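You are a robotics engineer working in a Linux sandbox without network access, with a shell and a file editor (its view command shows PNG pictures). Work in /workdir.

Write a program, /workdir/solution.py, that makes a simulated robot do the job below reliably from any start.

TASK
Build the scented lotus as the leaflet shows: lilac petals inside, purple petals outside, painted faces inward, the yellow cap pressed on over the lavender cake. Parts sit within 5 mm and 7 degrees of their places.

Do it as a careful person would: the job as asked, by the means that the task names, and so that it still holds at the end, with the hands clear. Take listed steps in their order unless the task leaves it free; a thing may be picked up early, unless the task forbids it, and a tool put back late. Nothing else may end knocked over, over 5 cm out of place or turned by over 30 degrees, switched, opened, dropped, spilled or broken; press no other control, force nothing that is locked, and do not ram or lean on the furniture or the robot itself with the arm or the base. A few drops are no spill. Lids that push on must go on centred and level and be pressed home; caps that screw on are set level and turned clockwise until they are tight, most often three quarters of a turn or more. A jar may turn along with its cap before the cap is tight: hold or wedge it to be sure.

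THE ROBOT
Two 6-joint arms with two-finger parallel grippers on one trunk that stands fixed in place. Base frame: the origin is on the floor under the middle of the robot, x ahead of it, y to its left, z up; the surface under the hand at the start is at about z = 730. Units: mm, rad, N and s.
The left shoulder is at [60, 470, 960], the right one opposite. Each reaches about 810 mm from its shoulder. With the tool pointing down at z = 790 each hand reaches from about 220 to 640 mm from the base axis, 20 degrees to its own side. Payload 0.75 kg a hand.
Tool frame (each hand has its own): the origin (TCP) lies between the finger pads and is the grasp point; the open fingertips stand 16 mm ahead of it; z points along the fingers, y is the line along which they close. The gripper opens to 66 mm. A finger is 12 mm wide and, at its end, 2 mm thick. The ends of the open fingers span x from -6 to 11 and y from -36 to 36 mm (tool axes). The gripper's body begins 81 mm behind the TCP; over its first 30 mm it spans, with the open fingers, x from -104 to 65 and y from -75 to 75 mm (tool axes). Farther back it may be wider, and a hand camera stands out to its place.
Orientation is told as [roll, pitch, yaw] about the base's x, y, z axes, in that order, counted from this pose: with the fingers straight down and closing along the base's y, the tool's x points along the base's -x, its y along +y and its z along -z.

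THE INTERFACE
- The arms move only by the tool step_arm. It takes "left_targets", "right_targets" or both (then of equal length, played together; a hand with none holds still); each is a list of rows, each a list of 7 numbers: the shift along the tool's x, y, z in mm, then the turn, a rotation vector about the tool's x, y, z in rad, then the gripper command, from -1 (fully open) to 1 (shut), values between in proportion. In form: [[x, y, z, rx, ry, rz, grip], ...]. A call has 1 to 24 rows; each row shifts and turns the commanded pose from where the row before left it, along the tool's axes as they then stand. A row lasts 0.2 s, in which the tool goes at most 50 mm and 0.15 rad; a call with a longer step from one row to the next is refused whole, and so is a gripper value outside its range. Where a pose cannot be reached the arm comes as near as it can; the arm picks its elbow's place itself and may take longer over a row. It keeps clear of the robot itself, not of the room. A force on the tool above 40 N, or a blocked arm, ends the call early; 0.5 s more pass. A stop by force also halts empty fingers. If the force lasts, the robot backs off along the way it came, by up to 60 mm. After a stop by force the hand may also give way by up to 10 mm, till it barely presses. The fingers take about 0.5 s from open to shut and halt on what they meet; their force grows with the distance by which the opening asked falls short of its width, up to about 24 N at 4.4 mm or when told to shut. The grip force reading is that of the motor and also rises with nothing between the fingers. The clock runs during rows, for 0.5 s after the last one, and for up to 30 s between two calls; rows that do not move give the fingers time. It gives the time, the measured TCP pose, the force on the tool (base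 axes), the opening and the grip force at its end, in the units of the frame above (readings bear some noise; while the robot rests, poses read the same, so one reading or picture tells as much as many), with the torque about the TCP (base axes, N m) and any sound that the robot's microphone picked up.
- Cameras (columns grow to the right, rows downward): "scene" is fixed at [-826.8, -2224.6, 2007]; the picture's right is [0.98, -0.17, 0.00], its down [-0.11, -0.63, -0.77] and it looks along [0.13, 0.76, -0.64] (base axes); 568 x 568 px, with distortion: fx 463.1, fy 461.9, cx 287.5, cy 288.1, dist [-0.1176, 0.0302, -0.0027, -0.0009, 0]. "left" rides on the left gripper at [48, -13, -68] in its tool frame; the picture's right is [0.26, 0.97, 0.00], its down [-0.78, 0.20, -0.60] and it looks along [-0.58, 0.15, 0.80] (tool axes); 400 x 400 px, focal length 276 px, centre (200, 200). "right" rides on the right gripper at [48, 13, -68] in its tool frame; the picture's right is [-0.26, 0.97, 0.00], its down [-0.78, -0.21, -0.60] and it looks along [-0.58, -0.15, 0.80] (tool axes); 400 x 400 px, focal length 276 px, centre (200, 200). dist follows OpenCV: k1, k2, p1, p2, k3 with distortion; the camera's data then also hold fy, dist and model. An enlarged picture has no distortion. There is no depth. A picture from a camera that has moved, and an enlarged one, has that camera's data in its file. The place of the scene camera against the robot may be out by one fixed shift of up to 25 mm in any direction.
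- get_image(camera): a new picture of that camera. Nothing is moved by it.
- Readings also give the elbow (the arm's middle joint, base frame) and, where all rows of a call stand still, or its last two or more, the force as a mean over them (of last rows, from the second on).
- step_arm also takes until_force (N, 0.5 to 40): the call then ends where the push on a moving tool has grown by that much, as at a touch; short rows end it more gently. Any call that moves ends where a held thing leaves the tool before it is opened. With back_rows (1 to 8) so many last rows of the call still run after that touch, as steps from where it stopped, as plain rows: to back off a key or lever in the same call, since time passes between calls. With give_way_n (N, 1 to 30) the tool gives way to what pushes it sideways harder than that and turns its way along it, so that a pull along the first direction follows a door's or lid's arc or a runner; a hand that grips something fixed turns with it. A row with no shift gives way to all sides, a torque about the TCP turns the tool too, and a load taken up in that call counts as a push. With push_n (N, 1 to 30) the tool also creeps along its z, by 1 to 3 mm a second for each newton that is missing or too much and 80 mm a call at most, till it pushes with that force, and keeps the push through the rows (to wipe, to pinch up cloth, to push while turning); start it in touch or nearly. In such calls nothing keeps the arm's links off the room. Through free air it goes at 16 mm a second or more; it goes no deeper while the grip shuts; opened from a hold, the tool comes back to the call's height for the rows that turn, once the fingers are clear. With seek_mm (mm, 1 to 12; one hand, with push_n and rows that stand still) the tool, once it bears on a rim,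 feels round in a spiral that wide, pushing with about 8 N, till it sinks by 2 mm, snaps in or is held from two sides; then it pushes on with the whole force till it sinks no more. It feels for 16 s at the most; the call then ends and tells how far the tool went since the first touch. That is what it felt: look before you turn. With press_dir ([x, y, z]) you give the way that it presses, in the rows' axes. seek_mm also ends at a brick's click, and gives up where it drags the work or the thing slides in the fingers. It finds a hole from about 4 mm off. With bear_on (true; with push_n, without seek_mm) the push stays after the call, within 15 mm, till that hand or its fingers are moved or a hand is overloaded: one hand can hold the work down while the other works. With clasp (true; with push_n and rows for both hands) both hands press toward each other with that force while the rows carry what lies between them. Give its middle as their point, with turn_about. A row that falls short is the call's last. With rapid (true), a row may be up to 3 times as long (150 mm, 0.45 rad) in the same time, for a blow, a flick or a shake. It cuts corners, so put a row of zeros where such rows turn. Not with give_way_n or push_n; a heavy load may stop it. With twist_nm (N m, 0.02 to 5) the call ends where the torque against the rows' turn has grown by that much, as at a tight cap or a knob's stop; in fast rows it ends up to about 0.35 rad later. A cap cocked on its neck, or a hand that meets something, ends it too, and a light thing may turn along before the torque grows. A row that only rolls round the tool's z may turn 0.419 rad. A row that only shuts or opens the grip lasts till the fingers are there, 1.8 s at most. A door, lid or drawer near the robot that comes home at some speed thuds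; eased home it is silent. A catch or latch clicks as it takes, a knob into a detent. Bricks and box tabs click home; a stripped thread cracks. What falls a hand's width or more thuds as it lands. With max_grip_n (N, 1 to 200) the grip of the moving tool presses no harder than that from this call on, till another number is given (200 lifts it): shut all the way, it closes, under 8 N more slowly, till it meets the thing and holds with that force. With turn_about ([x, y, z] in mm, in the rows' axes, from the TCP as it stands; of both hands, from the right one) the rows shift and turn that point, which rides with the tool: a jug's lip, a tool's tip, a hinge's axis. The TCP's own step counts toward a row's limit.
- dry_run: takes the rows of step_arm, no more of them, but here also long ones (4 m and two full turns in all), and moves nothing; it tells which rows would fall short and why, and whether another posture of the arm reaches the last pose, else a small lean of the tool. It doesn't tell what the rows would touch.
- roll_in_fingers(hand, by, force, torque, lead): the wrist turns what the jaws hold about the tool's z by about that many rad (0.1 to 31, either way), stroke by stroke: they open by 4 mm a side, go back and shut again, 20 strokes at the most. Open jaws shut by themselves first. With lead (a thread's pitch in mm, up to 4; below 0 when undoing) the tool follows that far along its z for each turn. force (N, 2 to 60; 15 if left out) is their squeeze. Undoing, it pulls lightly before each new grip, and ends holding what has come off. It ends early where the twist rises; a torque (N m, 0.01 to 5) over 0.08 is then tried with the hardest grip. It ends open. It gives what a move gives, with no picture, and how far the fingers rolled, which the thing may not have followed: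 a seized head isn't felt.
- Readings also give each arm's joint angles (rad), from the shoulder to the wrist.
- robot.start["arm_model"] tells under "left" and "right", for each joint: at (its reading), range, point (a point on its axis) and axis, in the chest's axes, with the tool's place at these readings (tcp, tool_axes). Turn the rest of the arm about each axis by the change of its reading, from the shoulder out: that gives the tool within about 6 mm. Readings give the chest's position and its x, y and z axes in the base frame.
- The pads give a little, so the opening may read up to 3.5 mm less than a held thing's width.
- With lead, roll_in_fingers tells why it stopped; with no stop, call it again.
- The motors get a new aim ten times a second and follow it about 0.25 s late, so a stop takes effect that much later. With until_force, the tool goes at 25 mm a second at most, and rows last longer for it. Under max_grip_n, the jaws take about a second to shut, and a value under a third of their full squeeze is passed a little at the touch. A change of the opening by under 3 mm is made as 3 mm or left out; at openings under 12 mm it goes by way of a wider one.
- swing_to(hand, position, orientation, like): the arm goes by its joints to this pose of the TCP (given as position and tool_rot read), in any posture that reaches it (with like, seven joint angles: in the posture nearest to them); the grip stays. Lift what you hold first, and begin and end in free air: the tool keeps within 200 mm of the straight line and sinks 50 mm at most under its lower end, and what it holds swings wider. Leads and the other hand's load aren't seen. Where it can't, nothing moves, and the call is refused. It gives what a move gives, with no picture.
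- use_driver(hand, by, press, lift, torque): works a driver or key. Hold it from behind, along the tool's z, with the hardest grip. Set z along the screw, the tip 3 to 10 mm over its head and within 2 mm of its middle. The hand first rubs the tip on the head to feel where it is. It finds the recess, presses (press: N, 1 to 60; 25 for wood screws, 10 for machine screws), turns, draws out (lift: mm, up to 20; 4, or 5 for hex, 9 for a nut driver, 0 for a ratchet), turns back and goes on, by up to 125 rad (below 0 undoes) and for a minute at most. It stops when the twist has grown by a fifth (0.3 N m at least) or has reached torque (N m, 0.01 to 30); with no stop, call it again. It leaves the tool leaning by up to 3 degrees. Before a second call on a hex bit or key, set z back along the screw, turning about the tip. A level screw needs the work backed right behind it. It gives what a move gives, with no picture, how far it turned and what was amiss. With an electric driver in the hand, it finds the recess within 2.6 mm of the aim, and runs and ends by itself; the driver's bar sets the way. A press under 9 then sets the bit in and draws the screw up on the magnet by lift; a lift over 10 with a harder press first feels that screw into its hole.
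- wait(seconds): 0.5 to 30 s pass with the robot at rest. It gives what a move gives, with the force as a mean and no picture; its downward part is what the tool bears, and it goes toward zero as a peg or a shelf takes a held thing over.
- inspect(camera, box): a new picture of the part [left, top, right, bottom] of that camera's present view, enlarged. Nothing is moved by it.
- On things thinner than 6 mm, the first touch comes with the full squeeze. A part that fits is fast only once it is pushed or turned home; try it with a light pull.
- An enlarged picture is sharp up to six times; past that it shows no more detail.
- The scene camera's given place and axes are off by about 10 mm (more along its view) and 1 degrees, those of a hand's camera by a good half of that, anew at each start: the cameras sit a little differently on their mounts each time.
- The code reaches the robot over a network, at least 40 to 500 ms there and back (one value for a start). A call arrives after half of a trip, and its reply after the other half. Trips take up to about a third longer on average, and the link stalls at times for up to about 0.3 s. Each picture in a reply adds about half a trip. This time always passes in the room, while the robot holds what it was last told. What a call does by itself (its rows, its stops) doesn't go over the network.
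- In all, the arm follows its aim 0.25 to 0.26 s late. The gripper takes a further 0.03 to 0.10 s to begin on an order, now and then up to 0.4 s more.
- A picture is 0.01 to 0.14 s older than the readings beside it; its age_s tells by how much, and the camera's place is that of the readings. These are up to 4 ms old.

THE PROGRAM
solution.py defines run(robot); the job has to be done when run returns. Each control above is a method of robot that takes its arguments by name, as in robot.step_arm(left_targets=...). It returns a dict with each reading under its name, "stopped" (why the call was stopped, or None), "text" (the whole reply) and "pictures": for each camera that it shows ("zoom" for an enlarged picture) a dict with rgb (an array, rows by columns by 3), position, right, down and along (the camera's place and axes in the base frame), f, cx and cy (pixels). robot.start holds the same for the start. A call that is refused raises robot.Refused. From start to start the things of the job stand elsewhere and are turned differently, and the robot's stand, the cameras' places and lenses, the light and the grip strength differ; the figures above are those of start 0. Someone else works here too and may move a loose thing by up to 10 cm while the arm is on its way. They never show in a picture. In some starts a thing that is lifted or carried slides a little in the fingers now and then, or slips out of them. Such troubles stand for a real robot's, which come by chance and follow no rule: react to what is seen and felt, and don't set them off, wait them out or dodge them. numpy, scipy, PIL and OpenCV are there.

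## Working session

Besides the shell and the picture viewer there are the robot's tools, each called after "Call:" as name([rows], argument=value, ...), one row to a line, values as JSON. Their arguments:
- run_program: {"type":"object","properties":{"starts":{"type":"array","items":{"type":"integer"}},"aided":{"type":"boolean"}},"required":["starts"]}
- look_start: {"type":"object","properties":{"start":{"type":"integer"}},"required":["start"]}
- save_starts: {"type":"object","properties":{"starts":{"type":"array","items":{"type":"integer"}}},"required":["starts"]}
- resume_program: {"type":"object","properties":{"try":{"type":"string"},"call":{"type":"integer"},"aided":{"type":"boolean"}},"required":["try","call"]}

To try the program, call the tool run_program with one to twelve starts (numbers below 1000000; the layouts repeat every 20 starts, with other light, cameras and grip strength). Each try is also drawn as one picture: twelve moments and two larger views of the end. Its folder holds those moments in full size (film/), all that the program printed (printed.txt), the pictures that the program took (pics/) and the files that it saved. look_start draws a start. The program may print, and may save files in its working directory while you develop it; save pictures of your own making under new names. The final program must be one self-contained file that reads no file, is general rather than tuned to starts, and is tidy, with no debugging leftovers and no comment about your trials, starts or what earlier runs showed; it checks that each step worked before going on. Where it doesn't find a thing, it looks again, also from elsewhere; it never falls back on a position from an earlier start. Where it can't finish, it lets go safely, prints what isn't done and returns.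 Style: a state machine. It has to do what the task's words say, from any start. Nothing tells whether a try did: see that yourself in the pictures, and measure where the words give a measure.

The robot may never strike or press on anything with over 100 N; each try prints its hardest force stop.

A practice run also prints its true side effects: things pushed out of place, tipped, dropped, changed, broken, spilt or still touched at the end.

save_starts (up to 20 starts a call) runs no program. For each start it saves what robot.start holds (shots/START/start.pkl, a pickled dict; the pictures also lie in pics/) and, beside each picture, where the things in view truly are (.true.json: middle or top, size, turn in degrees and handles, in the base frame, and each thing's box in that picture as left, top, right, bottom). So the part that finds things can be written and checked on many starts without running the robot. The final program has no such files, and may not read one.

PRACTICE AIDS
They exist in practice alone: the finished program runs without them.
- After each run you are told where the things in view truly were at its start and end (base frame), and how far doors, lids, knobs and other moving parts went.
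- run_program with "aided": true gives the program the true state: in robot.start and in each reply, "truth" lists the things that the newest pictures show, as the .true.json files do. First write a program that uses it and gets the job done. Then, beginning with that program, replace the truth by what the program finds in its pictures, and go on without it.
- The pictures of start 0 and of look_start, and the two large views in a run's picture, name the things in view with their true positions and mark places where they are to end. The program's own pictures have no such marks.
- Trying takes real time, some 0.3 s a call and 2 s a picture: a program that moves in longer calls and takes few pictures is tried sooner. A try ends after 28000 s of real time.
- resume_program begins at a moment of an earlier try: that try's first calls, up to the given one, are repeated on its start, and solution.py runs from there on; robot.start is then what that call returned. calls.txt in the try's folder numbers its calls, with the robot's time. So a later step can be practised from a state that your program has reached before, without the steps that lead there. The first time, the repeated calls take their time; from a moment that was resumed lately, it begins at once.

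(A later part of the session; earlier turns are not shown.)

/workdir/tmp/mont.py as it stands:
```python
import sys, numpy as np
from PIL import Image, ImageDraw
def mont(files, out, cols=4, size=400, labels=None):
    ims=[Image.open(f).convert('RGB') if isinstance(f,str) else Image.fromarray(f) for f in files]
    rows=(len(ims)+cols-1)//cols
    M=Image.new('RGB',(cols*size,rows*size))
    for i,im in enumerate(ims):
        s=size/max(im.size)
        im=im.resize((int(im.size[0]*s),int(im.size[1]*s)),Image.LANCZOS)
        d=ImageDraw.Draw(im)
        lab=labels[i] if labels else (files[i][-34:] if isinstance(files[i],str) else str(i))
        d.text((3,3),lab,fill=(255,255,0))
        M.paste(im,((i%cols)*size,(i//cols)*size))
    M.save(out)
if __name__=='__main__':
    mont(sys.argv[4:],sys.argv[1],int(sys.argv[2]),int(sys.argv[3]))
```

```bash
cd /workdir; cat src/g_find.py src/h_plan.py src/i_sense.py
```

```text
# ----------------------------------------------------------- finding parts

def ramp(value, low, high):
    return np.clip((value - low) / (high - low), 0, 1)


def board_tone(views, base):
    """The colour in which a camera shows the grey board round the base."""
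    ring = apply(base, np.vstack([circle(r, 0, UP, UP, count=40)[:, :3] for r in (125, 140)]))
    return np.median(np.vstack([sample(view.rgb, view.project(ring))[view.shows(ring)] for view in views]), 0)


def tints(view):
    """Per pixel: brightness of the weaker of green and blue, and red and blue against green."""
    r, g, b = np.moveaxis((cv2.GaussianBlur(view.rgb, (0, 0), 0.6) + 3) / (view.tone + 3).astype(np.float32), 2, 0)
    return np.minimum(g, b), np.log(r / g), np.log(b / g)


def colour_mask(view, model):
    """How much each pixel looks like the part, from 0 to 1. Both kinds of petal share one mask."""
    white, red, blue = tints(view)
    if model is CUP:
        return ramp(white, 0.75, 1.5)
    if model is CAP:
        return ramp(-blue, 0.7, 0.95) * ramp(red, -0.1, 0.05) * ramp(-red, -0.5, -0.35)
    if model is CAKE:
        return ramp(blue, 0.12, 0.28) * ramp(blue - red, 0.03, 0.13)
    petal = ramp(blue, 0.0, 0.15) * ramp(red, 0.12, 0.25) * ramp(red - blue, -0.14, -0.04)
    return cv2.morphologyEx(petal, cv2.MORPH_CLOSE, np.ones((5, 5)))


def peaks(spots, scores, least, apart, most):
    """Indices of the best spots that lie well apart."""
    chosen, scores = [], scores.copy()
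    while len(chosen) < most and scores.max(initial=least) > least:
        chosen.append(scores.argmax())
        scores[np.linalg.norm(spots - spots[chosen[-1]], axis=1) < apart] = least
    return chosen


def floor_grid(centre, half, step=3.0):
    xs, ys = (np.arange(-h, h + 1, step) for h in half)
    return centre + np.stack(np.broadcast_arrays(xs[:, None], ys, 0.0), 2)


def round_candidates(views, model, grid):
    """Spots at which the pictures show a patch of the part's colour and size (the cup: its bright rim)."""
    ring = np.array([direction(a) for a in np.arange(12) * np.pi / 6])
    total, seen = np.zeros(grid.shape[:2]), np.zeros(grid.shape[:2])
    for view in views:
        mask, score = colour_mask(view, model), np.zeros(grid.shape[:2])
        tops = grid + model.length * (1 if model is CUP else 0.65) * Z
        shown = view.shows(tops)
        tops = tops[shown][:, None]
        if model is CUP:
            inner, lip, outer = (sample(mask, view.project(tops + r * ring)) for r in (10, 18, 29))
            score[shown] = np.clip(2.5 * (lip - np.maximum(inner, outer)), -0.5, 1).mean(1)
        else:
            size = view.f / np.maximum(apply(inverse(view.pose), tops)[..., 2:], 1) * ring[:, :2]
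            inner, outer = (sample(mask, view.project(tops) + r * size) for r in (0.6 * model.radius, 1.2 * model.radius + 9))
            score[shown] = (inner - outer).mean(1)
        total += 0.3 * score + 0.7 * cv2.dilate(score, np.ones((5, 5))) * shown
        seen += shown
    spots, scores = grid.reshape(-1, 3), (total / (seen + 0.6)).ravel()
    return [(spots[i], scores[i]) for i in peaks(spots, scores, 0.2, 40, 3)]


def mask_share(views, masks, points):
    """For each row of points the share that falls on the masks, over all pictures that show them."""
    total, seen = np.zeros(len(points)), np.zeros(len(points))
    for view, mask in zip(views, masks):
        shown = view.shows(points)
        total += (sample(mask, view.project(points)) * shown).sum(1)
        seen += shown.sum(1)
    return total / (seen + 0.2 * points.shape[1])


def petal_candidates(views, grid):
    """Upright petals whose outline fits the patches of petal colour: (model, pose, score)."""
    masks = [colour_mask(view, LILAC) for view in views]
    depths = [mask * ramp(tints(view)[1], 0.5, 0.7) for view, mask in zip(views, masks)]
    spots = grid.reshape(-1, 3) + HOLDER_FLOOR * Z
    spine = np.linspace(35, 115, 6)[:, None] * Z
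    spots = spots[mask_share(views, masks, spots[:, None] + spine) > 0.4]
    purple = mask_share(views, depths, spots[:, None] + spine) > 0.2
    yaws, found = rad(np.arange(0, 180, 20)), []
    for model, own in ((LILAC, spots[~purple]), (PURPLE, spots[purple])):
        heights = np.linspace(30, model.length - 12, 8)
        inside = np.array([[0, k * model.half_width(z), z] for z in heights for k in (-0.75, 0, 0.75)])
        outside = np.array([[0, k * (model.half_width(z) + 7), z] for z in heights for k in (-1, 1)] +
                           [[0, y, z] for y in (-8, 0, 8) for z in (2, model.length + 12)])
        inner, outer = (np.array([mask_share(views, masks, own[:, None] + apply(turn(Z, yaw), p)) for yaw in yaws])
                        for p in (inside, outside))
        scores = inner - 0.8 * outer
        found += [(model, shift(*own[i]) @ turn(Z, yaws[scores[:, i].argmax()]), scores[:, i].max())
                  for i in peaks(own, scores.max(0), 0.3, 35, 8)]
    return found


# ---------------------------------------------------------------- planning

PAD = np.array([3.5, 0, 13.0])
LEAST_ROOM = 3.0


@dataclass(frozen=True)
class Handling:
    """How a kind of part is gripped and fitted. Heights count from the part's underside."""
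    hold: float        # height of the finger pads on the part
    width: float       # its width there
    opening: float     # opening of the fingers on the way to it
    squeeze: float     # grip force
    travel: float      # how far it goes in after it meets its mouth
    play: tuple        # how far off it may be over the mouth, across and along its x
    push: float        # force that seats it


HANDLING = {
    CUP: Handling(21.5, 41.0, 60, 15, 12.6, (0.9, 0.9), 4),
    CAKE: Handling(26.0, 30.0, 48, 4, 20.0, (0.8, 0.8), 0),
    CAP: Handling(13.0, 47.0, 66, 20, 6.0, (0.8, 0.8), 16),
    LILAC: Handling(LILAC.length - 75, 4.0, 30, 200, 23.0, (0.8, 1.2), 12),
    PURPLE: Handling(PURPLE.length - 75, 4.0, 30, 200, 23.0, (0.8, 1.2), 12),
}
SEATS = {CUP: shift(0, 0, 22), CAKE: shift(0, 0, 28), CAP: shift(0, 0, 42)}


@dataclass
class Grasp:
    """An arm, its tool pose on the part, and the part's turn about its own axis when taken and when put."""
    arm: Arm
    grip: np.ndarray
    take: float
    put: float
    cost: float


def petal_seat(socket):
    return BASE.sockets[socket] @ shift(0, 0, -HANDLING[LILAC].travel)


def grip_pose(height, yaw, lean):
    """The tool pointing down at a point on a part's axis, leaned about the line along which the fingers close."""
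    return shift(0, 0, height) @ turn(Z, yaw) @ DOWN @ turn(Y, lean) @ shift(*-PAD)


def upright(pose):
    """The pose with its z axis set plumb, about a point 10 mm up the axis."""
    return about(apply(pose, 10 * Z), swing(pose[:3, 2], Z)) @ pose


def awkwardness(q):
    return 0.2 * abs(q[3]) + 0.05 * abs(q[5]) + 2 * max(0, 0.8 - q[2]) + 2 * max(0, 0.7 - q[4]) + \
        3 * np.maximum(0, 0.15 - np.minimum(q - JOINT_MIN, JOINT_MAX - q)).sum()


def posture_cost(room, postures, ample=25.0):
    """How awkward and how tight these joint angles are; infinite if any of them cannot be had."""
    if any(q is None for q in postures):
        return np.inf
    free = min(room(q) for q in postures)
    return np.inf if free < LEAST_ROOM else max(map(awkwardness, postures)) + 4 * max(0, 1 - free / ample) ** 2


def best_turn(arm, room, pose, grip, ample):
    """The cheapest turn of a round part's frame at which the arm can come down on it: (cost, turn)."""
    options = []
    for angle in rad(np.arange(0, 360, 10)):
        tool = pose @ turn(Z, angle) @ grip
        low = arm.joints_for(tool)
        postures = [low] if low is None else [low, arm.joints_for(lifted(tool, 32)), arm.joints_for(tool @ shift(0, 0, -45))]
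        options.append((posture_cost(room, postures, ample), angle))
    return min(options)


def round_grasps(cell, part, target):
    """Ways for one arm to take a round part and put it at the target, best first."""
    handling, grasps = HANDLING[part.model], []
    for arm in cell.arms.values():
        at_source = arm.room([part], handling.opening, alone=True)
        at_target = arm.room([part, "disc", *(p for p in cell.built() if p.model in SEATS)], handling.width + 4, alone=True)
        for lean in rad(np.array([0, 10, -10, 20, -20, 28, -28, 36, -36, 44, -44, 52, -52])):
            if grasps and 3 * lean ** 2 > min(g.cost for g in grasps):
                break
            grip = grip_pose(handling.hold, 0, lean)
            put_cost, put = best_turn(arm, at_target, target, grip, 8)
            take_cost, take = best_turn(arm, at_source, part.place, grip, 25) if put_cost < np.inf else (np.inf, 0)
            if take_cost < np.inf:
                grasps.append(Grasp(arm, grip, take, put, take_cost + put_cost + 3 * lean ** 2))
    return sorted(grasps, key=lambda g: g.cost)


def petal_grasps(cell, part, target):
    """Ways for one arm to draw a petal from its holder and slide it into the target, best first."""
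    handling, grasps, source = HANDLING[part.model], [], upright(part.place)
    for arm in cell.arms.values():
        at_source = arm.room([part], handling.opening, alone=True)
        at_target = arm.room([part], 12, alone=True)
        for yaw, lean in product(rad(np.array([90, -90])), rad(np.array([0, -6, -12, 5]))):
            grip = grip_pose(handling.hold, yaw, lean)
            q = arm.joints_near(source @ grip, apply(source, 10 * Z))
            if q is None:
                continue
            tilt = np.linalg.norm(gap(source @ grip, cell.rig.tool(arm.hand, q))[3:])
            cost = posture_cost(at_source, [q]) + posture_cost(at_target, [arm.joints_for(target @ shift(0, 0, z) @ grip) for z in (0, 30, 85)])
            if cost < np.inf and tilt < rad(8):
                grasps.append(Grasp(arm, grip, 0, 0, cost + 10 * tilt + abs(lean + 0.03) * (6 if lean > 0 else 2)))
    return sorted(grasps, key=lambda g: g.cost)


def free_spots(cell):
    """Places on the board between the robot and the base, those with the most room first."""
    points = cell.obstacles()
    spots = [cell.base[:3, 3] + 150 * direction(rad(a)) for a in range(135, 226, 15)]
    rooms = [np.linalg.norm((points - spot)[:, :2], axis=1).min() for spot in spots]
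    return [shift(*spots[i]) for i in np.argsort(rooms)[::-1] if rooms[i] > 45]


@dataclass
class Stroke:
    """A turn of the base by an arm that holds one of the empty outer sockets."""
    arm: Arm
    socket: int
    grip: np.ndarray
    angle: float
    cost: float


SOCKET_OPENING = 46.0


def turned_base(start, centre, angle, share=1.0):
    """The base so far on its way to a new middle and turned by the angle."""
    return nudge(start, share * np.r_[centre - start[:3, 3], angle * Z])


def base_strokes(cell, sockets, centre, angle):
    """Ways to turn the base by the angle, or by as much of it as can be done, best first."""
    strokes, shares = [], np.linspace(0, 1, int(abs(angle) / rad(9)) + 2)
    for arm in cell.arms.values():
        sweeping = arm.room([*cell.built(), "disc", *range(10)], SOCKET_OPENING, alone=True)
        for socket in sockets:
            gripping = arm.room([socket], SOCKET_OPENING, alone=True)
            for yaw, lean in product((0, np.pi), rad(np.array([-20, -10, 0, 10, 20]))):
                grip = BASE.sockets[socket] @ shift(0, 0, -8) @ turn(Y, lean) @ grip_pose(0, yaw, 0)
                costs = [posture_cost(gripping, [arm.joints_for(cell.base @ grip @ shift(0, 0, -z)) for z in (0, 25, 50)])]
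                for share in shares[1:]:
                    if costs[-1] == np.inf:
                        break
                    tool = turned_base(cell.base, centre, angle, share) @ grip
                    costs.append(posture_cost(sweeping, [arm.joints_for(tool), arm.joints_for(tool @ shift(0, 0, -40))]))
                costs = [cost for cost in costs if cost < np.inf]
                if len(costs) > 1:
                    share = shares[len(costs) - 1]
                    strokes.append(Stroke(arm, socket, grip, share * angle, costs[0] + max(costs) + abs(lean) + (share < 1) * 10 * (2 - share)))
    return sorted(strokes, key=lambda s: s.cost)


# ------------------------------------------------------------------ seeing

def spread_about(pivot, pose, axes, sizes):
    """Covariance of a pose that may shift along, and turn about, the given axes through a pivot."""
    carry = np.block([[axes, -skew(pose[:3, 3] - pivot) @ axes], [np.zeros((3, 3)), axes]])
    return carry @ np.diag(np.square(sizes)) @ carry.T


def level_pose(pose, level):
    return shift(pose[0, 3], pose[1, 3], level) @ turn(Z, heading(pose[:, 0]))


def base_spread(view, pose, loose):
    return about_eye(view, pose, 2.5, 0.008) + np.diag([loose ** 2, loose ** 2, 0, 0, 0, (loose / 80) ** 2])


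def same_way(pose, before):
    """Of the five poses in which the base looks the same, the one turned least from the one before."""
    return pose @ turn(Z, rad(72) * round(wrap(heading(before[:, 0]) - heading(pose[:, 0])) / rad(72)))


def sight_base(arm, views, held=()):
    """The base's pose as this camera sees it; the cell's record of it is brought up to date."""
    cell, hidden = arm.cell, arm.cell.screen(extra=held)
    fit = Fit(views[:1], BASE, cell.base, base_spread(views[0], cell.base, 5), [5, 4, 3, 2, 1.5, 1], hidden, 1.5)
    fit = Fit(views, BASE, fit.pose, base_spread(views[0], fit.pose, 2), [1, 0.7, 0.5, 0.35], hidden, 1.5)
    log("base", arm.hand, fit.match, fit.count, gap(cell.base, fit.pose) * [1, 1, 1, 57, 57, 57])
    if fit.match < 0.5:
        raise Lost("the base is not where it was")
    cell.base = level_pose(fit.pose, cell.rig.level)
    return fit.pose


def sight_held(arm, views, model, held):
    """The pose of the held part in the tool frame, or None if it does not show."""
    tool, flat = arm.pose, isinstance(model, Petal)
    sizes = [3, 0.3, 3, 0.04, 0.05, 0.02] if flat else [2, 0.4, 2.5, 0.02, 0.05, 0.02]
    best = None
    for slip, twist in ((0, 0), (6, 0), (0, 0.15), (0, -0.15), (14, 0), (6, 0.3), (6, -0.3)):
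        guess = tool @ shift(0, 0, slip) @ about(PAD, twist * Y) @ held
        spread = spread_about(apply(tool, PAD), guess, tool[:3, :3], sizes)
        fit = Fit(views[:1], model, guess, spread, [3, 2, 1.5, 1, 0.7], contrast=4)
        fit = Fit(views, model, fit.pose, spread, [1, 0.7, 0.5, 0.3, 0.3], contrast=4)
        log("held", slip, twist, fit.match, fit.count, gap(held, inverse(tool) @ fit.pose) * [1, 1, 1, 57, 57, 57])
        best = fit if best is None or fit.match > best.match else best
        if best.match > 0.55:
            break
    return inverse(tool) @ best.pose if best.match > 0.4 else None


def sight_loose(cell, views, part, pose, loose):
    """The fit of a part that stands on the board, on the table or in its holder."""
    flat = isinstance(part.model, Petal)
    spread = [loose, loose, 2, 0.04, 0.04, 0.03 * loose] if flat else [loose, loose, 1.0, 0.015, 0.015, 0.01]
    return Fit(views, part.model, pose, spread, [loose * 0.6, loose * 0.5, 2.5, 2, 1.5, 1, 0.7], cell.screen([part]), 3)


def showing(views, model, pose):
    return [view for view in views if view.shows(apply(pose, model.points)).mean() > 0.6]


def find_round(cell, views, model, grid):
    """The pose of the best match for a round part, or None."""
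    for spot, score in round_candidates(views, model, grid):
        fit = Fit(showing(views, model, shift(*spot)), model, shift(*spot), [8, 8, 6, 0.015, 0.015, 0.01], [5, 4, 3, 2, 1.5, 1], contrast=3)
        log("round", model.name, score, fit.match, fit.pose[:3, 3])
        if score > 0.3 and fit.match > 0.42 and np.linalg.norm((fit.pose - cell.base)[:2, 3]) > BASE.RADIUS:
            return upright(fit.pose)
    return None


def find_petals(cell, views, grid):
    """Models and poses of the petals that stand in holders, the surest first."""
    found = []
    for model, pose, score in petal_candidates(views, grid):
        seen = showing(views, model, pose)
        fit = Fit(seen, model, pose, [8, 8, 2, 0.06, 0.06, 0.3], [5, 4, 3, 2, 1.5, 1], contrast=3)
        if fit.match > 0.48 and np.linalg.norm((fit.pose - cell.base)[:2, 3]) > BASE.RADIUS + 20:
            painted = sum(mask_share([view], [colour_mask(view, model)], apply(fit.pose, model.points)[None])[0] *
                          unit(fit.pose[:3, 3] - view.eye) for view in seen)
            found.append((score + 2 * fit.match, model, fit.pose @ turn(Z, np.pi * (painted @ fit.pose[:3, 0] < 0))))
    found.sort(key=lambda f: -f[0])
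    chosen = []
    for _, model, pose in found:
        if all(np.linalg.norm((pose - other)[:2, 3]) > 30 for _, other in chosen):
            chosen.append((model, pose))
    return chosen
```

```bash
cd /workdir; cat src/j_job.py src/x_dbg.py; cat tmp/lib.py; cat tmp/plan1.py
```

```text
# ----------------------------------------------------------- state machine

ORDER = [CUP, CAKE, CAP] + [LILAC] * 5 + [PURPLE] * 5
HOLDER = np.array([[x, y, 16] for x in (-8, 8) for y in (-16, 0, 16)])
KEEP_OUT = np.array([[205, y, z] for y in range(-260, 261, 20) for z in range(0, 261, 20)])


class Job:
    """Each state is a method that does one thing, checks it and returns the next state."""

    def __init__(self, robot):
        self.cell = Cell(robot)
        self.home = None
        self.turned = 0.0
        self.part = self.seat = self.grasp = self.held = self.seen = self.spot = None
        self.setbacks = 0

    def run(self):
        state = self.calibrate
        while state:
            log("STATE", state.__name__)
            self.setbacks += 1
            if self.setbacks > 220:
                return
            try:
                state = state()
            except Setback as setback:
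                print("Setback:", setback)
                return

    @property
    def arm(self):
        return self.grasp.arm

    @property
    def handling(self):
        return HANDLING[self.part.model]

    def rest(self, arm):
        q = arm.joints_for(shift(270, -SIDE[arm.hand] * 330, 1090) @ DOWN)
        if np.abs(q - arm.q).max() > 0.05:
            arm.go(q)

    # ----- getting to know the scene

    def calibrate(self):
        cell, start = self.cell, self.cell.reading
        for arm in cell.arms.values():
            arm.anchor()
            calibrate_mount(arm, start["pictures"][arm.hand])
        centre, _ = spot_base([arm.view(start["pictures"][hand]) for hand, arm in cell.arms.items()], cell.rig.level)
        self.shots = []
        for arm in cell.arms.values():
            towards = heading(SHOULDER[arm.hand] - centre)
            for aside, elevation, distance in ((0, 68, 300), (45, 55, 340), (-40, 60, 320)):
                sides = [(towards + rad(aside * f), rad(elevation - e), distance + 4 * e) for f in (1, 0.7, 0.4) for e in (0, 8, 14)]
                if arm.face(centre + 25 * Z, sides):
                    self.shoot(arm)
                    calibrate_on_base(arm, arm.view(self.shots[-1][3]))
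                    centre = cell.rig.base()[:3, 3]
            self.rest(arm)
        cell.base = self.home = cell.rig.base()
        for arm in cell.arms.values():
            arm.tone = board_tone([view for view, shot in zip(self.views(), self.shots) if shot[0] is arm], cell.base)
        cell.fixtures.append(cell.base[:3, 3] + KEEP_OUT)
        return self.survey

    def shoot(self, arm):
        self.shots.append((arm, arm.q, arm.opening, self.cell.robot.get_image(camera=arm.hand)["pictures"][arm.hand]))

    def views(self):
        return [arm.view(picture, q, opening) for arm, q, opening, picture in self.shots]

    def survey(self):
        cell, centre = self.cell, self.cell.base[:3, 3]
        for arm in cell.arms.values():
            side = -SIDE[arm.hand]
            for x, y, azimuth, elevation, distance in ((-70, 270, 185, 70, 420), (-40, 300, 145, 55, 420), (10, 280, 225, 52, 400)):
                sides = [(side * rad(azimuth), rad(elevation - e), distance - d) for e in (0, 6, 12) for d in (0, 40, 80)]
                if arm.face(centre + [x, side * y, 35], sides):
                    self.shoot(arm)
            self.rest(arm)
        views, grid = self.views(), floor_grid(centre, (320, 620))
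        cell.parts = [Part(model, find_round(cell, views, model, grid)) for model in SEATS]
        petals = find_petals(cell, views, grid)
        for model in (LILAC, PURPLE):
            for _, pose in [petal for petal in petals if petal[0] is model][:5]:
                cell.parts.append(Part(model, pose))
                cell.fixtures.append(apply(upright(pose), HOLDER))
        log("parts", *[(p.model.name[:3], p.place[:3, 3].round(), round(heading(p.place[:, 0]) * 57)) for p in cell.parts])
        cell.unseen = 0.0
        return self.choose

    # ----- what comes next

    def socket_plan(self, model):
        """The socket that takes the next petal of this kind, and the turn of the base that brings it to hand."""
        cell = self.cell
        done = sum(part.model is model for part in cell.built())
        middle = np.mean([part.place[:3, 3] for part in cell.parts if part.model is model and part.seat is None], 0)
        shoulder = min(SHOULDER.values(), key=lambda s: np.linalg.norm(s - middle))
        handy = max(range(model is PURPLE, 10, 2), key=lambda k: (self.home @ BASE.sockets[k])[:2, 0] @ unit((shoulder - self.home[:3, 3])[:2]) /
                    BASE.sockets[k][2, 2])
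        steps = done if model is LILAC else 4 - done
        return (handy + 2 * steps) % 10, -rad(72) * steps

    def empty_outer_sockets(self):
        seats = [part.seat for part in self.cell.built()]
        return [k for k in range(1, 10, 2) if not any(np.allclose(seat, petal_seat(k)) for seat in seats)]

    def choose(self):
        cell = self.cell
        done = len(cell.built())
        if done == len(ORDER):
            return self.finish
        model = ORDER[done]
        loose = [part for part in cell.parts if part.model is model and part.seat is None]
        self.part = min(loose, key=lambda part: np.linalg.norm(part.place[:2, 3]))
        if model in SEATS:
            self.seat = SEATS[model]
            return self.plan
        socket, turn_wanted = self.socket_plan(model)
        self.seat = petal_seat(socket)
        self.turn_left = turn_wanted - self.base_turn()
        return self.turn_base if abs(self.turn_left) > rad(12) else self.plan

    def base_turn(self):
        """How far the base stands turned from its first pose, whole turns included."""
        self.turned += wrap(heading(self.cell.base[:, 0]) - heading(self.home[:, 0]) - self.turned)
        return self.turned

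    def plan(self):
        cell, part = self.cell, self.part
        planner = round_grasps if part.model in SEATS else petal_grasps
        self.spot, grasps = None, planner(cell, part, cell.base @ self.seat)
        if not grasps and part.model in SEATS:
            for self.spot in free_spots(cell):
                place, part.place = part.place, self.spot
                onward = planner(cell, part, cell.base @ self.seat)
                part.place = place
                grasps = onward and planner(cell, part, self.spot)
                if grasps:
                    break
        if not grasps:
            raise Setback(f"no arm can get at the {part.model.name}")
        self.grasp = grasps[0]
        log("grasp", self.arm.hand, self.grasp.grip[:3, 2], self.grasp.take * 57.3, self.grasp.put * 57.3, self.grasp.cost)
        self.rest(self.arm.other)
        return self.approach

    # ----- turning the base

    def turn_base(self):
        cell = self.cell
        strokes = base_strokes(cell, self.empty_outer_sockets(), self.home[:3, 3], self.turn_left)
        if not strokes:
            raise Setback("no arm can turn the base")
        stroke, arm = strokes[0], strokes[0].arm
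        log("stroke", arm.hand, stroke.socket, stroke.grip[:3, 2], stroke.grip[:3, 0], stroke.angle * 57.3, stroke.cost)
        self.rest(arm.other)
        arm.set_opening(SOCKET_OPENING)
        arm.go(arm.joints_for(cell.base @ stroke.grip @ shift(0, 0, -40)))
        seen = sight_base(arm, [arm.look()])
        arm.slide(seen @ stroke.grip, 8)
        arm.settle(seen @ stroke.grip, PAD, (1.5, 1.5, 1.5))
        arm.set_opening(0, max_grip_n=200)
        log("socket grip", arm.opening)
        if abs(arm.opening - 2 * BASE.HALF_SOCKET[1]) > 5:
            raise Setback("the socket is not between the fingers")
        grip = inverse(seen) @ arm.pose
        centre = np.r_[self.home[:2, 3], seen[2, 3]]
        shares = np.linspace(0, 1, int(abs(stroke.angle) / rad(3)) + 2)[1:]
        path = [arm.joints_for(turned_base(seen, centre, stroke.angle, share) @ grip) for share in shares]
        arm.follow([q for q in path if q is not None])
        cell.base = level_pose(arm.pose @ inverse(grip), cell.rig.level)
        arm.set_opening(SOCKET_OPENING)
        arm.slide(arm.pose @ shift(0, 0, -40))
        sight_base(arm, [arm.look()])
        return self.choose

    # ----- taking a part

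    def take_pose(self):
        return upright(self.part.place) @ turn(Z, self.grasp.take) @ self.grasp.grip

    def approach(self):
        arm, part = self.arm, self.part
        arm.set_opening(self.handling.opening)
        above = self.take_pose() @ shift(0, 0, -45 if part.model in SEATS else -95)
        arm.go(arm.joints_near(above, apply(above, PAD)))
        fit = sight_loose(self.cell, [arm.look()], part, part.place, 5)
        log("loose", fit.match, fit.count, gap(part.place, fit.pose) * [1, 1, 1, 57, 57, 57])
        if fit.match < 0.45:
            raise Lost(f"the {part.model.name} is not where it was")
        part.place = fit.pose
        return self.take

    def take(self):
        arm, part, handling = self.arm, self.part, self.handling
        foot = apply(inverse(self.grasp.grip), 10 * Z)
        goal = self.take_pose()
        goal = self.cell.rig.tool(arm.hand, arm.joints_near(goal, apply(goal, foot)))
        arm.slide(goal, 10, PAD)
        arm.settle(goal, PAD, (1.5, 1.5, 1.0) if part.model in SEATS else (2, 2, 2))
        arm.shut(handling.squeeze)
        log("grip", arm.opening, self.cell.reading[arm.hand + "_grasp_force"])
        if not self.holding():
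            raise Setback(f"the {part.model.name} is not between the fingers")
        self.held = inverse(self.grasp.grip) if part.model not in SEATS else inverse(arm.pose) @ part.place @ turn(Z, self.grasp.take)
        self.held[1, 3] = 0
        arm.load, part.place = apply(self.held, part.model.points), None
        arm.slide(lifted(arm.pose, 32), 5, foot)
        return self.set_down if self.spot is not None else self.carry

    def holding(self):
        width = self.handling.width
        return max(width - 5, 1.2) < self.arm.opening < width + 4

    # ----- putting it in

    def tool_over(self, seat, height):
        """The tool pose at which the held part stands so high over a seat."""
        target = seat @ shift(0, 0, height)
        if self.part.model in SEATS:
            planned = target @ turn(Z, self.grasp.put) @ self.grasp.grip @ self.held
            target = frame(rotation(swing(planned[:3, 2], target[:3, 2])) @ planned[:3, :3], target[:3, 3])
        return target @ inverse(self.held)

    def offset(self):
        """The held part's pose against its seat."""
        return inverse(self.seen @ self.seat) @ self.arm.pose @ self.held

    def carry(self):
        self.seen = self.cell.base
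        self.arm.go(self.arm.joints_for(self.tool_over(self.seen @ self.seat, self.handling.travel + 16)))
        return self.align

    def measure(self):
        arm, model = self.arm, self.part.model
        if not self.holding():
            raise Lost(f"the {model.name} has slipped out")
        foot = apply(arm.pose @ self.held, np.array([[x, y, z] for x in (-20, 20) for y in (-20, 20) for z in (-12, 28)]))
        views = [arm.look(), arm.zoom(foot)]
        held = sight_held(arm, views, model, self.held)
        if held is None:
            raise Lost(f"the {model.name} does not show in the hand")
        self.held, arm.load = held, apply(held, model.points)
        self.seen = sight_base(arm, views, [(model, arm.pose @ held)])

    def align(self):
        arm, handling = self.arm, self.handling
        for _ in range(5):
            self.measure()
            off = self.offset()
            log("offset", off[:3, 3], off[:2, 2] * 57, heading(off[:, 0]) * 57)
            goal = self.tool_over(self.seen @ self.seat, handling.travel + 4)
            near = np.linalg.norm(gap(arm.pose, goal)[:3]) < 4
            if not near:
                arm.slide(goal, 5)
            arm.settle(goal, self.held[:3, 3], (0.7, 0.7, 1.5))
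            if near:
                return self.insert
        raise Setback(f"the {self.part.model.name} does not come over its place")

    def insert(self):
        arm, handling, seat = self.arm, self.handling, self.seen @ self.seat
        height, force = self.offset()[2, 3], 0.0
        while force <= handling.push:
            goal = self.tool_over(seat, max(height - 6, 0 if handling.push == 0 else -4))
            arm.follow(arm.line(arm.pose, goal, 3), force=-force * seat[:3, 2], point=self.held[:3, 3])
            off = self.offset()
            log("push", force, off[:3, 3], seat[:3, :3].T @ self.cell.reading[arm.hand + "_wrist_force"], arm.opening, self.cell.reading.get("heard"))
            if "snap" in self.cell.reading.get("heard", ""):
                break
            if height - off[2, 3] < 1.2:
                force += 4
            height = off[2, 3]
            if force > 4 and height > handling.travel - 3:
                arm.slide(self.tool_over(seat, handling.travel + 5), 4)
                return self.align
        arm.relax()
        log("relaxed", self.offset()[:3, 3])
        return self.release

    def release(self):
        arm, part, seat = self.arm, self.part, self.seen @ self.seat
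        log("PULL", self)
        arm.set_opening(self.handling.width + (6 if part.model in SEATS else 10))
        arm.load, part.seat = None, self.seat
        arm.slide(shift(*seat[:3, 2] * (40 if part.model in SEATS else 90)) @ arm.pose, 10, PAD)
        return self.check

    def check(self):
        arm, part, cell = self.arm, self.part, self.cell
        arm.set_opening(66)
        views = [arm.look(), arm.zoom(apply(cell.base @ part.seat, np.array([[x, y, z] for x in (-35, 35) for y in (-35, 35) for z in (0, 50)])))]
        seen = sight_base(arm, views)
        fit = Fit(views, part.model, seen @ part.seat, [1, 1, 5, 0.05, 0.05, 0.03], [3, 2, 1.5, 1, 0.7, 0.5], cell.screen([part], [(BASE, seen)]), 3)
        log("placed", fit.match, fit.count, gap(np.eye(4), inverse(seen @ part.seat) @ fit.pose) * [1, 1, 1, 57, 57, 57])
        return self.choose

    def set_down(self):
        arm, part = self.arm, self.part
        arm.go(arm.joints_for(self.tool_over(self.spot, 25)))
        arm.slide(self.tool_over(self.spot, -1), 4)
        arm.relax()
        arm.set_opening(self.handling.opening)
        arm.load, part.place = None, self.spot
        arm.slide(lifted(arm.pose, 45))
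        return self.plan

    def finish(self):
        for arm in self.cell.arms.values():
            self.rest(arm)


def run(robot):
    Job(robot).run()
import pickle as _pk, time as _tm
class Recorder:
    def __init__(s,r): s.r=r; s.start=r.start; s.Refused=r.Refused; s.log=[('start',{},s.strip(r.start))]
    def strip(s,x):
        x=dict(x)
        if 'pictures' in x: x['pictures']={k:{a:b for a,b in v.items() if a!='rgb'} for k,v in x['pictures'].items()}
        return x
    def __getattr__(s,n):
        def f(**k):
            try: x=getattr(s.r,n)(**k)
            except s.Refused as e: s.log.append((n,k,{'refused':str(e)})); raise
            s.log.append((n,k,s.strip(x))); return x
        return f
np.set_printoptions(precision=1,suppress=True,linewidth=200)
LINES=[]; SNAP={}; G={}
def _f(x):
    if isinstance(x,(float,np.floating)): return f'{x:.2f}'
    if isinstance(x,tuple): return '('+' '.join(map(_f,x))+')'
    return str(x)
def log(*a):
    rec,job=G['rec'],G['job']; n=len(rec.log)-1
    if a[0]=='PULL':
        if PULL: pull(job)
        return
    if a[0]=='STATE':
        keep={k:v for k,v in job.__dict__.items() if k!='shots'}; r=job.cell.robot; rd=job.cell.reading; job.cell.robot=None; job.cell.reading=rec.strip(rd)
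        SNAP[n,a[1]]=_pk.dumps(_plain(keep)); job.cell.robot=r; job.cell.reading=rd
        a=('==',a[1],job.part.model.name if job.part else '',f"t={job.cell.reading['time']:.0f}")
    LINES.append(f'{n} '+' '.join(map(_f,a)))
_MODELS={m.name:m for m in (CUP,CAKE,CAP,LILAC,PURPLE)}
def _plain(x,memo=None):
    memo={} if memo is None else memo
    if isinstance(x,(Petal,Round)): return ('@model',x.name)
    if isinstance(x,dict): return {k:_plain(v,memo) for k,v in x.items()}
    if isinstance(x,(list,tuple)): return type(x)(_plain(v,memo) for v in x)
    if type(x).__name__ in ('Cell','Arm','Rig','Part','Grasp','Stroke'):
        if id(x) in memo: return ('@ref',memo[id(x)])
        k=memo[id(x)]=len(memo); return ('@obj',type(x).__name__,k,_plain(x.__dict__,memo))
    return x
def _alive(x,memo):
    if isinstance(x,tuple) and x and isinstance(x[0],str):
        if x[0]=='@model': return _MODELS[x[1]]
        if x[0]=='@ref': return memo[x[1]]
        if x[0]=='@obj':
            o=memo[x[2]]=object.__new__(globals()[x[1]]); o.__dict__.update(_alive(x[3],memo)); return o
    if isinstance(x,dict): return {k:_alive(v,memo) for k,v in x.items()}
    if isinstance(x,(list,tuple)): return type(x)(_alive(v,memo) for v in x)
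    return x
PULL=False; RESUME=None
def pull(job):
    a=job.arm; seat=job.seen@job.seat; h=job.offset()[2,3]
    if job.part.model in SEATS or len(job.cell.built()) not in (3,8): return
    a.follow(a.line(a.pose,job.tool_over(seat,h+5),2)); log('pulled',job.offset()[:3,3],seat[:3,:3].T@job.cell.reading[a.hand+'_wrist_force']); job.measure(); log('pulled, seen',job.offset()[:3,3])
    a.follow(a.line(a.pose,job.tool_over(seat,h-2),2),force=-8*seat[:3,2],point=job.held[:3,3]); a.relax()
MOVES=[]
_follow=Arm.follow
def _logged(a,path,*x,**k):
    q0,c0,s0=a.q,a.command,a.strain; _follow(a,path,*x,**k)
    MOVES.append(dict(n=len(G['rec'].log)-1,hand=a.hand,q0=q0,c0=c0,s0=s0,path=np.array(path),c1=a.command,q1=a.q,s1=a.strain,state=list(SNAP)[-1][1],trim=a.trim.copy(),load=a.load is not None))
Arm.follow=_logged
def run(robot):
    rec=Recorder(robot); job=Job(rec); G.update(rec=rec,job=job)
    try:
        if RESUME:
            import base64,zlib
            job.__dict__.update(_alive(_pk.loads(zlib.decompress(base64.b64decode(RESUME[1]))),{})); job.cell.robot=rec; job.shots=[]
            job.calibrate=getattr(job,RESUME[0])
        job.run()
    except Exception:
        import traceback; traceback.print_exc(); LINES.append(traceback.format_exc())
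    finally:
        _pk.dump(rec.log,open('log.pkl','wb')); _pk.dump(MOVES,open('moves.pkl','wb')); _pk.dump(SNAP,open('snap.pkl','wb')); open('trace.txt','w').write('\n'.join(LINES)+'\n')
        print('last:',LINES[-1][-200:],'built',len(job.cell.built()))
import pickle,sys,glob,json,os
sys.path.insert(0,'/workdir/tmp')
from mont import mont
for n in sorted(glob.glob('/workdir/src/[a-w]_*.py')): exec(compile(open(n).read(),n,'exec'))
np.set_printoptions(precision=2,suppress=True,linewidth=200)
def load(run):
    L=pickle.load(open(f'/workdir/runs/{run}/log.pkl','rb'))
    F=sorted([f for f in glob.glob(f'/workdir/runs/{run}/pics/*.png') if not os.path.basename(f).startswith('000_')],key=lambda f:int(os.path.basename(f).split('_')[0])); k=0
    for i,(n,a,r) in enumerate(L):
        for cam,P in r.get('pictures',{}).items():
            if i==0: P['file']=f'/workdir/runs/{run}/pics/000_{cam}.png'
            elif k<len(F): P['file']=F[k]; k+=1
    return L
def pic(run,L,i,cam=None):
    P=L[i][2]['pictures']; cam=cam or list(P)[0]; P=dict(P[cam])
    P['rgb']=cv2.imread(P['file'])[...,::-1].copy(); return P
def draw(view,items,z=2,gain=1.3):
    im=cv2.resize(np.clip(view.rgb*gain,0,255).astype(np.uint8),None,fx=z,fy=z,interpolation=cv2.INTER_CUBIC)
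    for k,(model,pose) in enumerate(items):
        P=apply(pose,model if isinstance(model,np.ndarray) else model.edges(apply(inverse(pose),view.eye))[:,:3])
        for u in (view.project(P)+.5)*z-.5:
            if abs(u).max()<5000: cv2.circle(im,tuple((u*16).astype(int)),20,[(255,0,0),(0,255,255),(255,255,0)][k%3],-1,cv2.LINE_AA,4)
    return im
class FakeRobot:
    class Refused(Exception): pass
    def __init__(s,start): s.start=start
def truths(s):
    out={}
    for f in glob.glob(f'/workdir/shots/{s}/pics/*.true.json'):
        d=json.load(open(f)); d=d if isinstance(d,list) else d.get('things',d)
        for x in d: out[(x['name'],tuple(x.get('centre',x.get('top',()))))]=x
    return list(out.values())
def reading_at(L,i):
    while 'left_position' not in L[i][2]: i-=1
    return L[i][2]
def cell_at(L,rig,i):
    c=Cell(FakeRobot(reading_at(L,i))); c.rig.__dict__.update(rig); return c
def idx(L,num):
    return [i for i,(n,a,r) in enumerate(L) if i and any(int(os.path.basename(P['file']).split('_')[0])==num for P in r.get('pictures',{}).values())][0]
def view_at(run,L,rig,i):
    c=cell_at(L,rig,i); a=c.arms[L[i][1]['camera']]; return a,a.view(pic(run,L,i))
def p6(T): return np.r_[T[:3,3],rotation_vector(T[:3,:3])*57.3]
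def texts(run,a,b):
    L=load(run); base={'stopped','text','time','pictures','chest position','chest axes','taken','truth'}
    for i in range(a,min(b,len(L))):
        r=L[i][2]; x={k:v for k,v in r.items() if k not in base and not k.startswith(('left','right')) and 'times;' not in k}
        extra=[l for l in r.get('text','').split('\n') if not l.startswith(('left','right','time','chest','taken')) and 'nlarged' not in l]
        if x or r.get('stopped') or extra: print(i,L[i][0],r.get('stopped'),x,extra)
def show(run,nums,out='tmp/m.png',cols=4,size=400):
    F=[f for n in nums for f in sorted(glob.glob(f'/workdir/runs/{run}/pics/{n:03d}_*.png'))]
    mont(F,out,cols,size,[os.path.basename(f) for f in F])
def show(run,nums,out='tmp/m.png',cols=4,size=400):
    L=load(run); F=[(n,P['file']) for n in nums for P in L[n][2].get('pictures',{}).values()]
    mont([f for _,f in F],out,cols,size,[str(n) for n,_ in F])
exec(open('/workdir/src/x_dbg.py').read().split('PULL=False')[0].replace('def log(','def _log(').replace('precision=1','precision=2'))
def log(*a):
    if VERB: print(*map(_f,a))
VERB=False
def job_at(run,i,L=None):
    S=pickle.load(open(f'/workdir/runs/{run}/snap.pkl','rb')); k=[k for k in S if k[0]<i][-1]
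    j=object.__new__(Job); j.__dict__.update(_alive(pickle.loads(S[k]),{})); j.cell.reading=reading_at(L or load(run),i); return j
def job_view(run,L,j,i): return j.cell.arms[L[i][1]['camera']].view(pic(run,L,i))
exec(open('/workdir/tmp/lib.py').read())
import time
LAY={0:((455,189),(514,219),(329,-321)),1:((314,340),(349,220),(465,-132)),2:((506,282),(584,333),(472,-75)),3:((288,85),(363,182),(575,-206)),4:((394,392),(509,197),(460,-181)),5:((596,365),(446,266),(382,-109)),6:((518,260),(654,215),(562,186)),7:((329,434),(593,223),(550,-208)),8:((361,367),(593,341),(295,4)),9:((399,386),(495,474),(450,-136)),10:((351,226),(317,29),(563,-154)),11:((347,142),(419,289),(582,-189)),12:((485,452),(498,228),(449,-197)),13:((522,252),(304,-32),(403,-139)),14:((525,261),(730,375),(589,-140)),15:((581,316),(504,431),(477,-169)),16:((353,-134),(539,278),(362,-347)),17:((455,505),(588,440),(313,-8)),18:((362,400),(556,298),(371,-134)),19:((517,263),(400,200),(563,-192))}
OFF={2:(50,50),11:(50,50),5:(0,50),7:(0,50),6:(100,0),14:(100,0),9:(50,0),17:(50,100)}
def mk(s):
    c=Cell(FakeRobot(pickle.load(open('shots/0/start.pkl','rb')))); c.unseen=0
    o=np.array([*OFF.get(s,(0,0)),0]); c.base=shift(*(o+[465,30,739]))
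    c.parts=[Part(m,shift(*p,739)) for m,p in zip((CUP,CAKE,CAP),LAY[s])]
    c.parts+=[Part(LILAC,shift(*(o+[307+60*i,255+37*i,743]))) for i in range(5)]+[Part(PURPLE,shift(*(o+[306+60*i,-195-37*i,743]))) for i in range(5)]
    c.fixtures=[apply(p.place,np.array([[x,y,16] for x in(-8,8) for y in(-16,0,16)])) for p in c.parts[3:]]
    c.fixtures.append(c.base[:3,3]+np.array([[205,y,z] for y in range(-260,261,20) for z in range(0,261,20)]))
    return c
if __name__=='__main__':
  for s in range(20):
    c=mk(s); out=[]; t0=time.time()
    for p in c.parts[:3]:
        g=round_grasps(c,p,c.base@SEATS[p.model])
        if g:
            g=g[0]; q=g.arm.joints_for(p.place@turn(Z,g.take)@g.grip)
            out.append(f'{g.arm.hand[0]} lean {np.degrees(np.arcsin(-g.grip[0,2])):3.0f} take {np.degrees(g.take):3.0f} put {np.degrees(g.put):3.0f} cost {g.cost:.1f} room {g.arm.room([p],HANDLING[p.model].opening,True)(q):2.0f}')
        else: out.append('NONE '+str([len(round_grasps(c,p,x)) for x in free_spots(c)[:2]]))
        p.seat=SEATS[p.model]
    print(s,*out,round(time.time()-t0,1),sep=' | ')
```

View /workdir/start0/pics/000_scene.png

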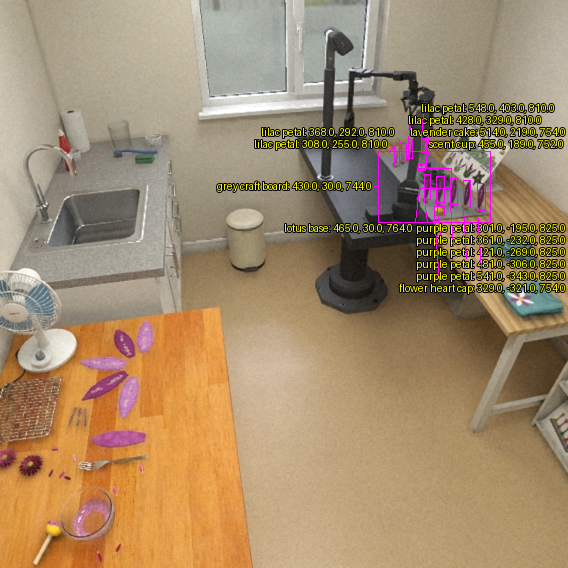

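```bash
cd /workdir; ls runs runs/013* | head -60
```

```text
runs:
002_start1
003_start0
004_start0
005_start0
006_start0
006_start1
006_start26
007_start0
008_start0
009_start1
009_start14
009_start15
009_start17
010_start15
011_start1
012_start1
012_start6
013_start0
013_start1
013_start6

runs/013_start0:
calls.txt
film
film.png
log.pkl
moves.pkl
pics
printed.txt
snap.pkl
solution.py
trace.txt

runs/013_start1:
calls.txt
film
film.png
log.pkl
moves.pkl
pics
printed.txt
snap.pkl
solution.py
trace.txt

runs/013_start6:
calls.txt
film
film.png
log.pkl
moves.pkl
pics
printed.txt
snap.pkl
solution.py
trace.txt
```

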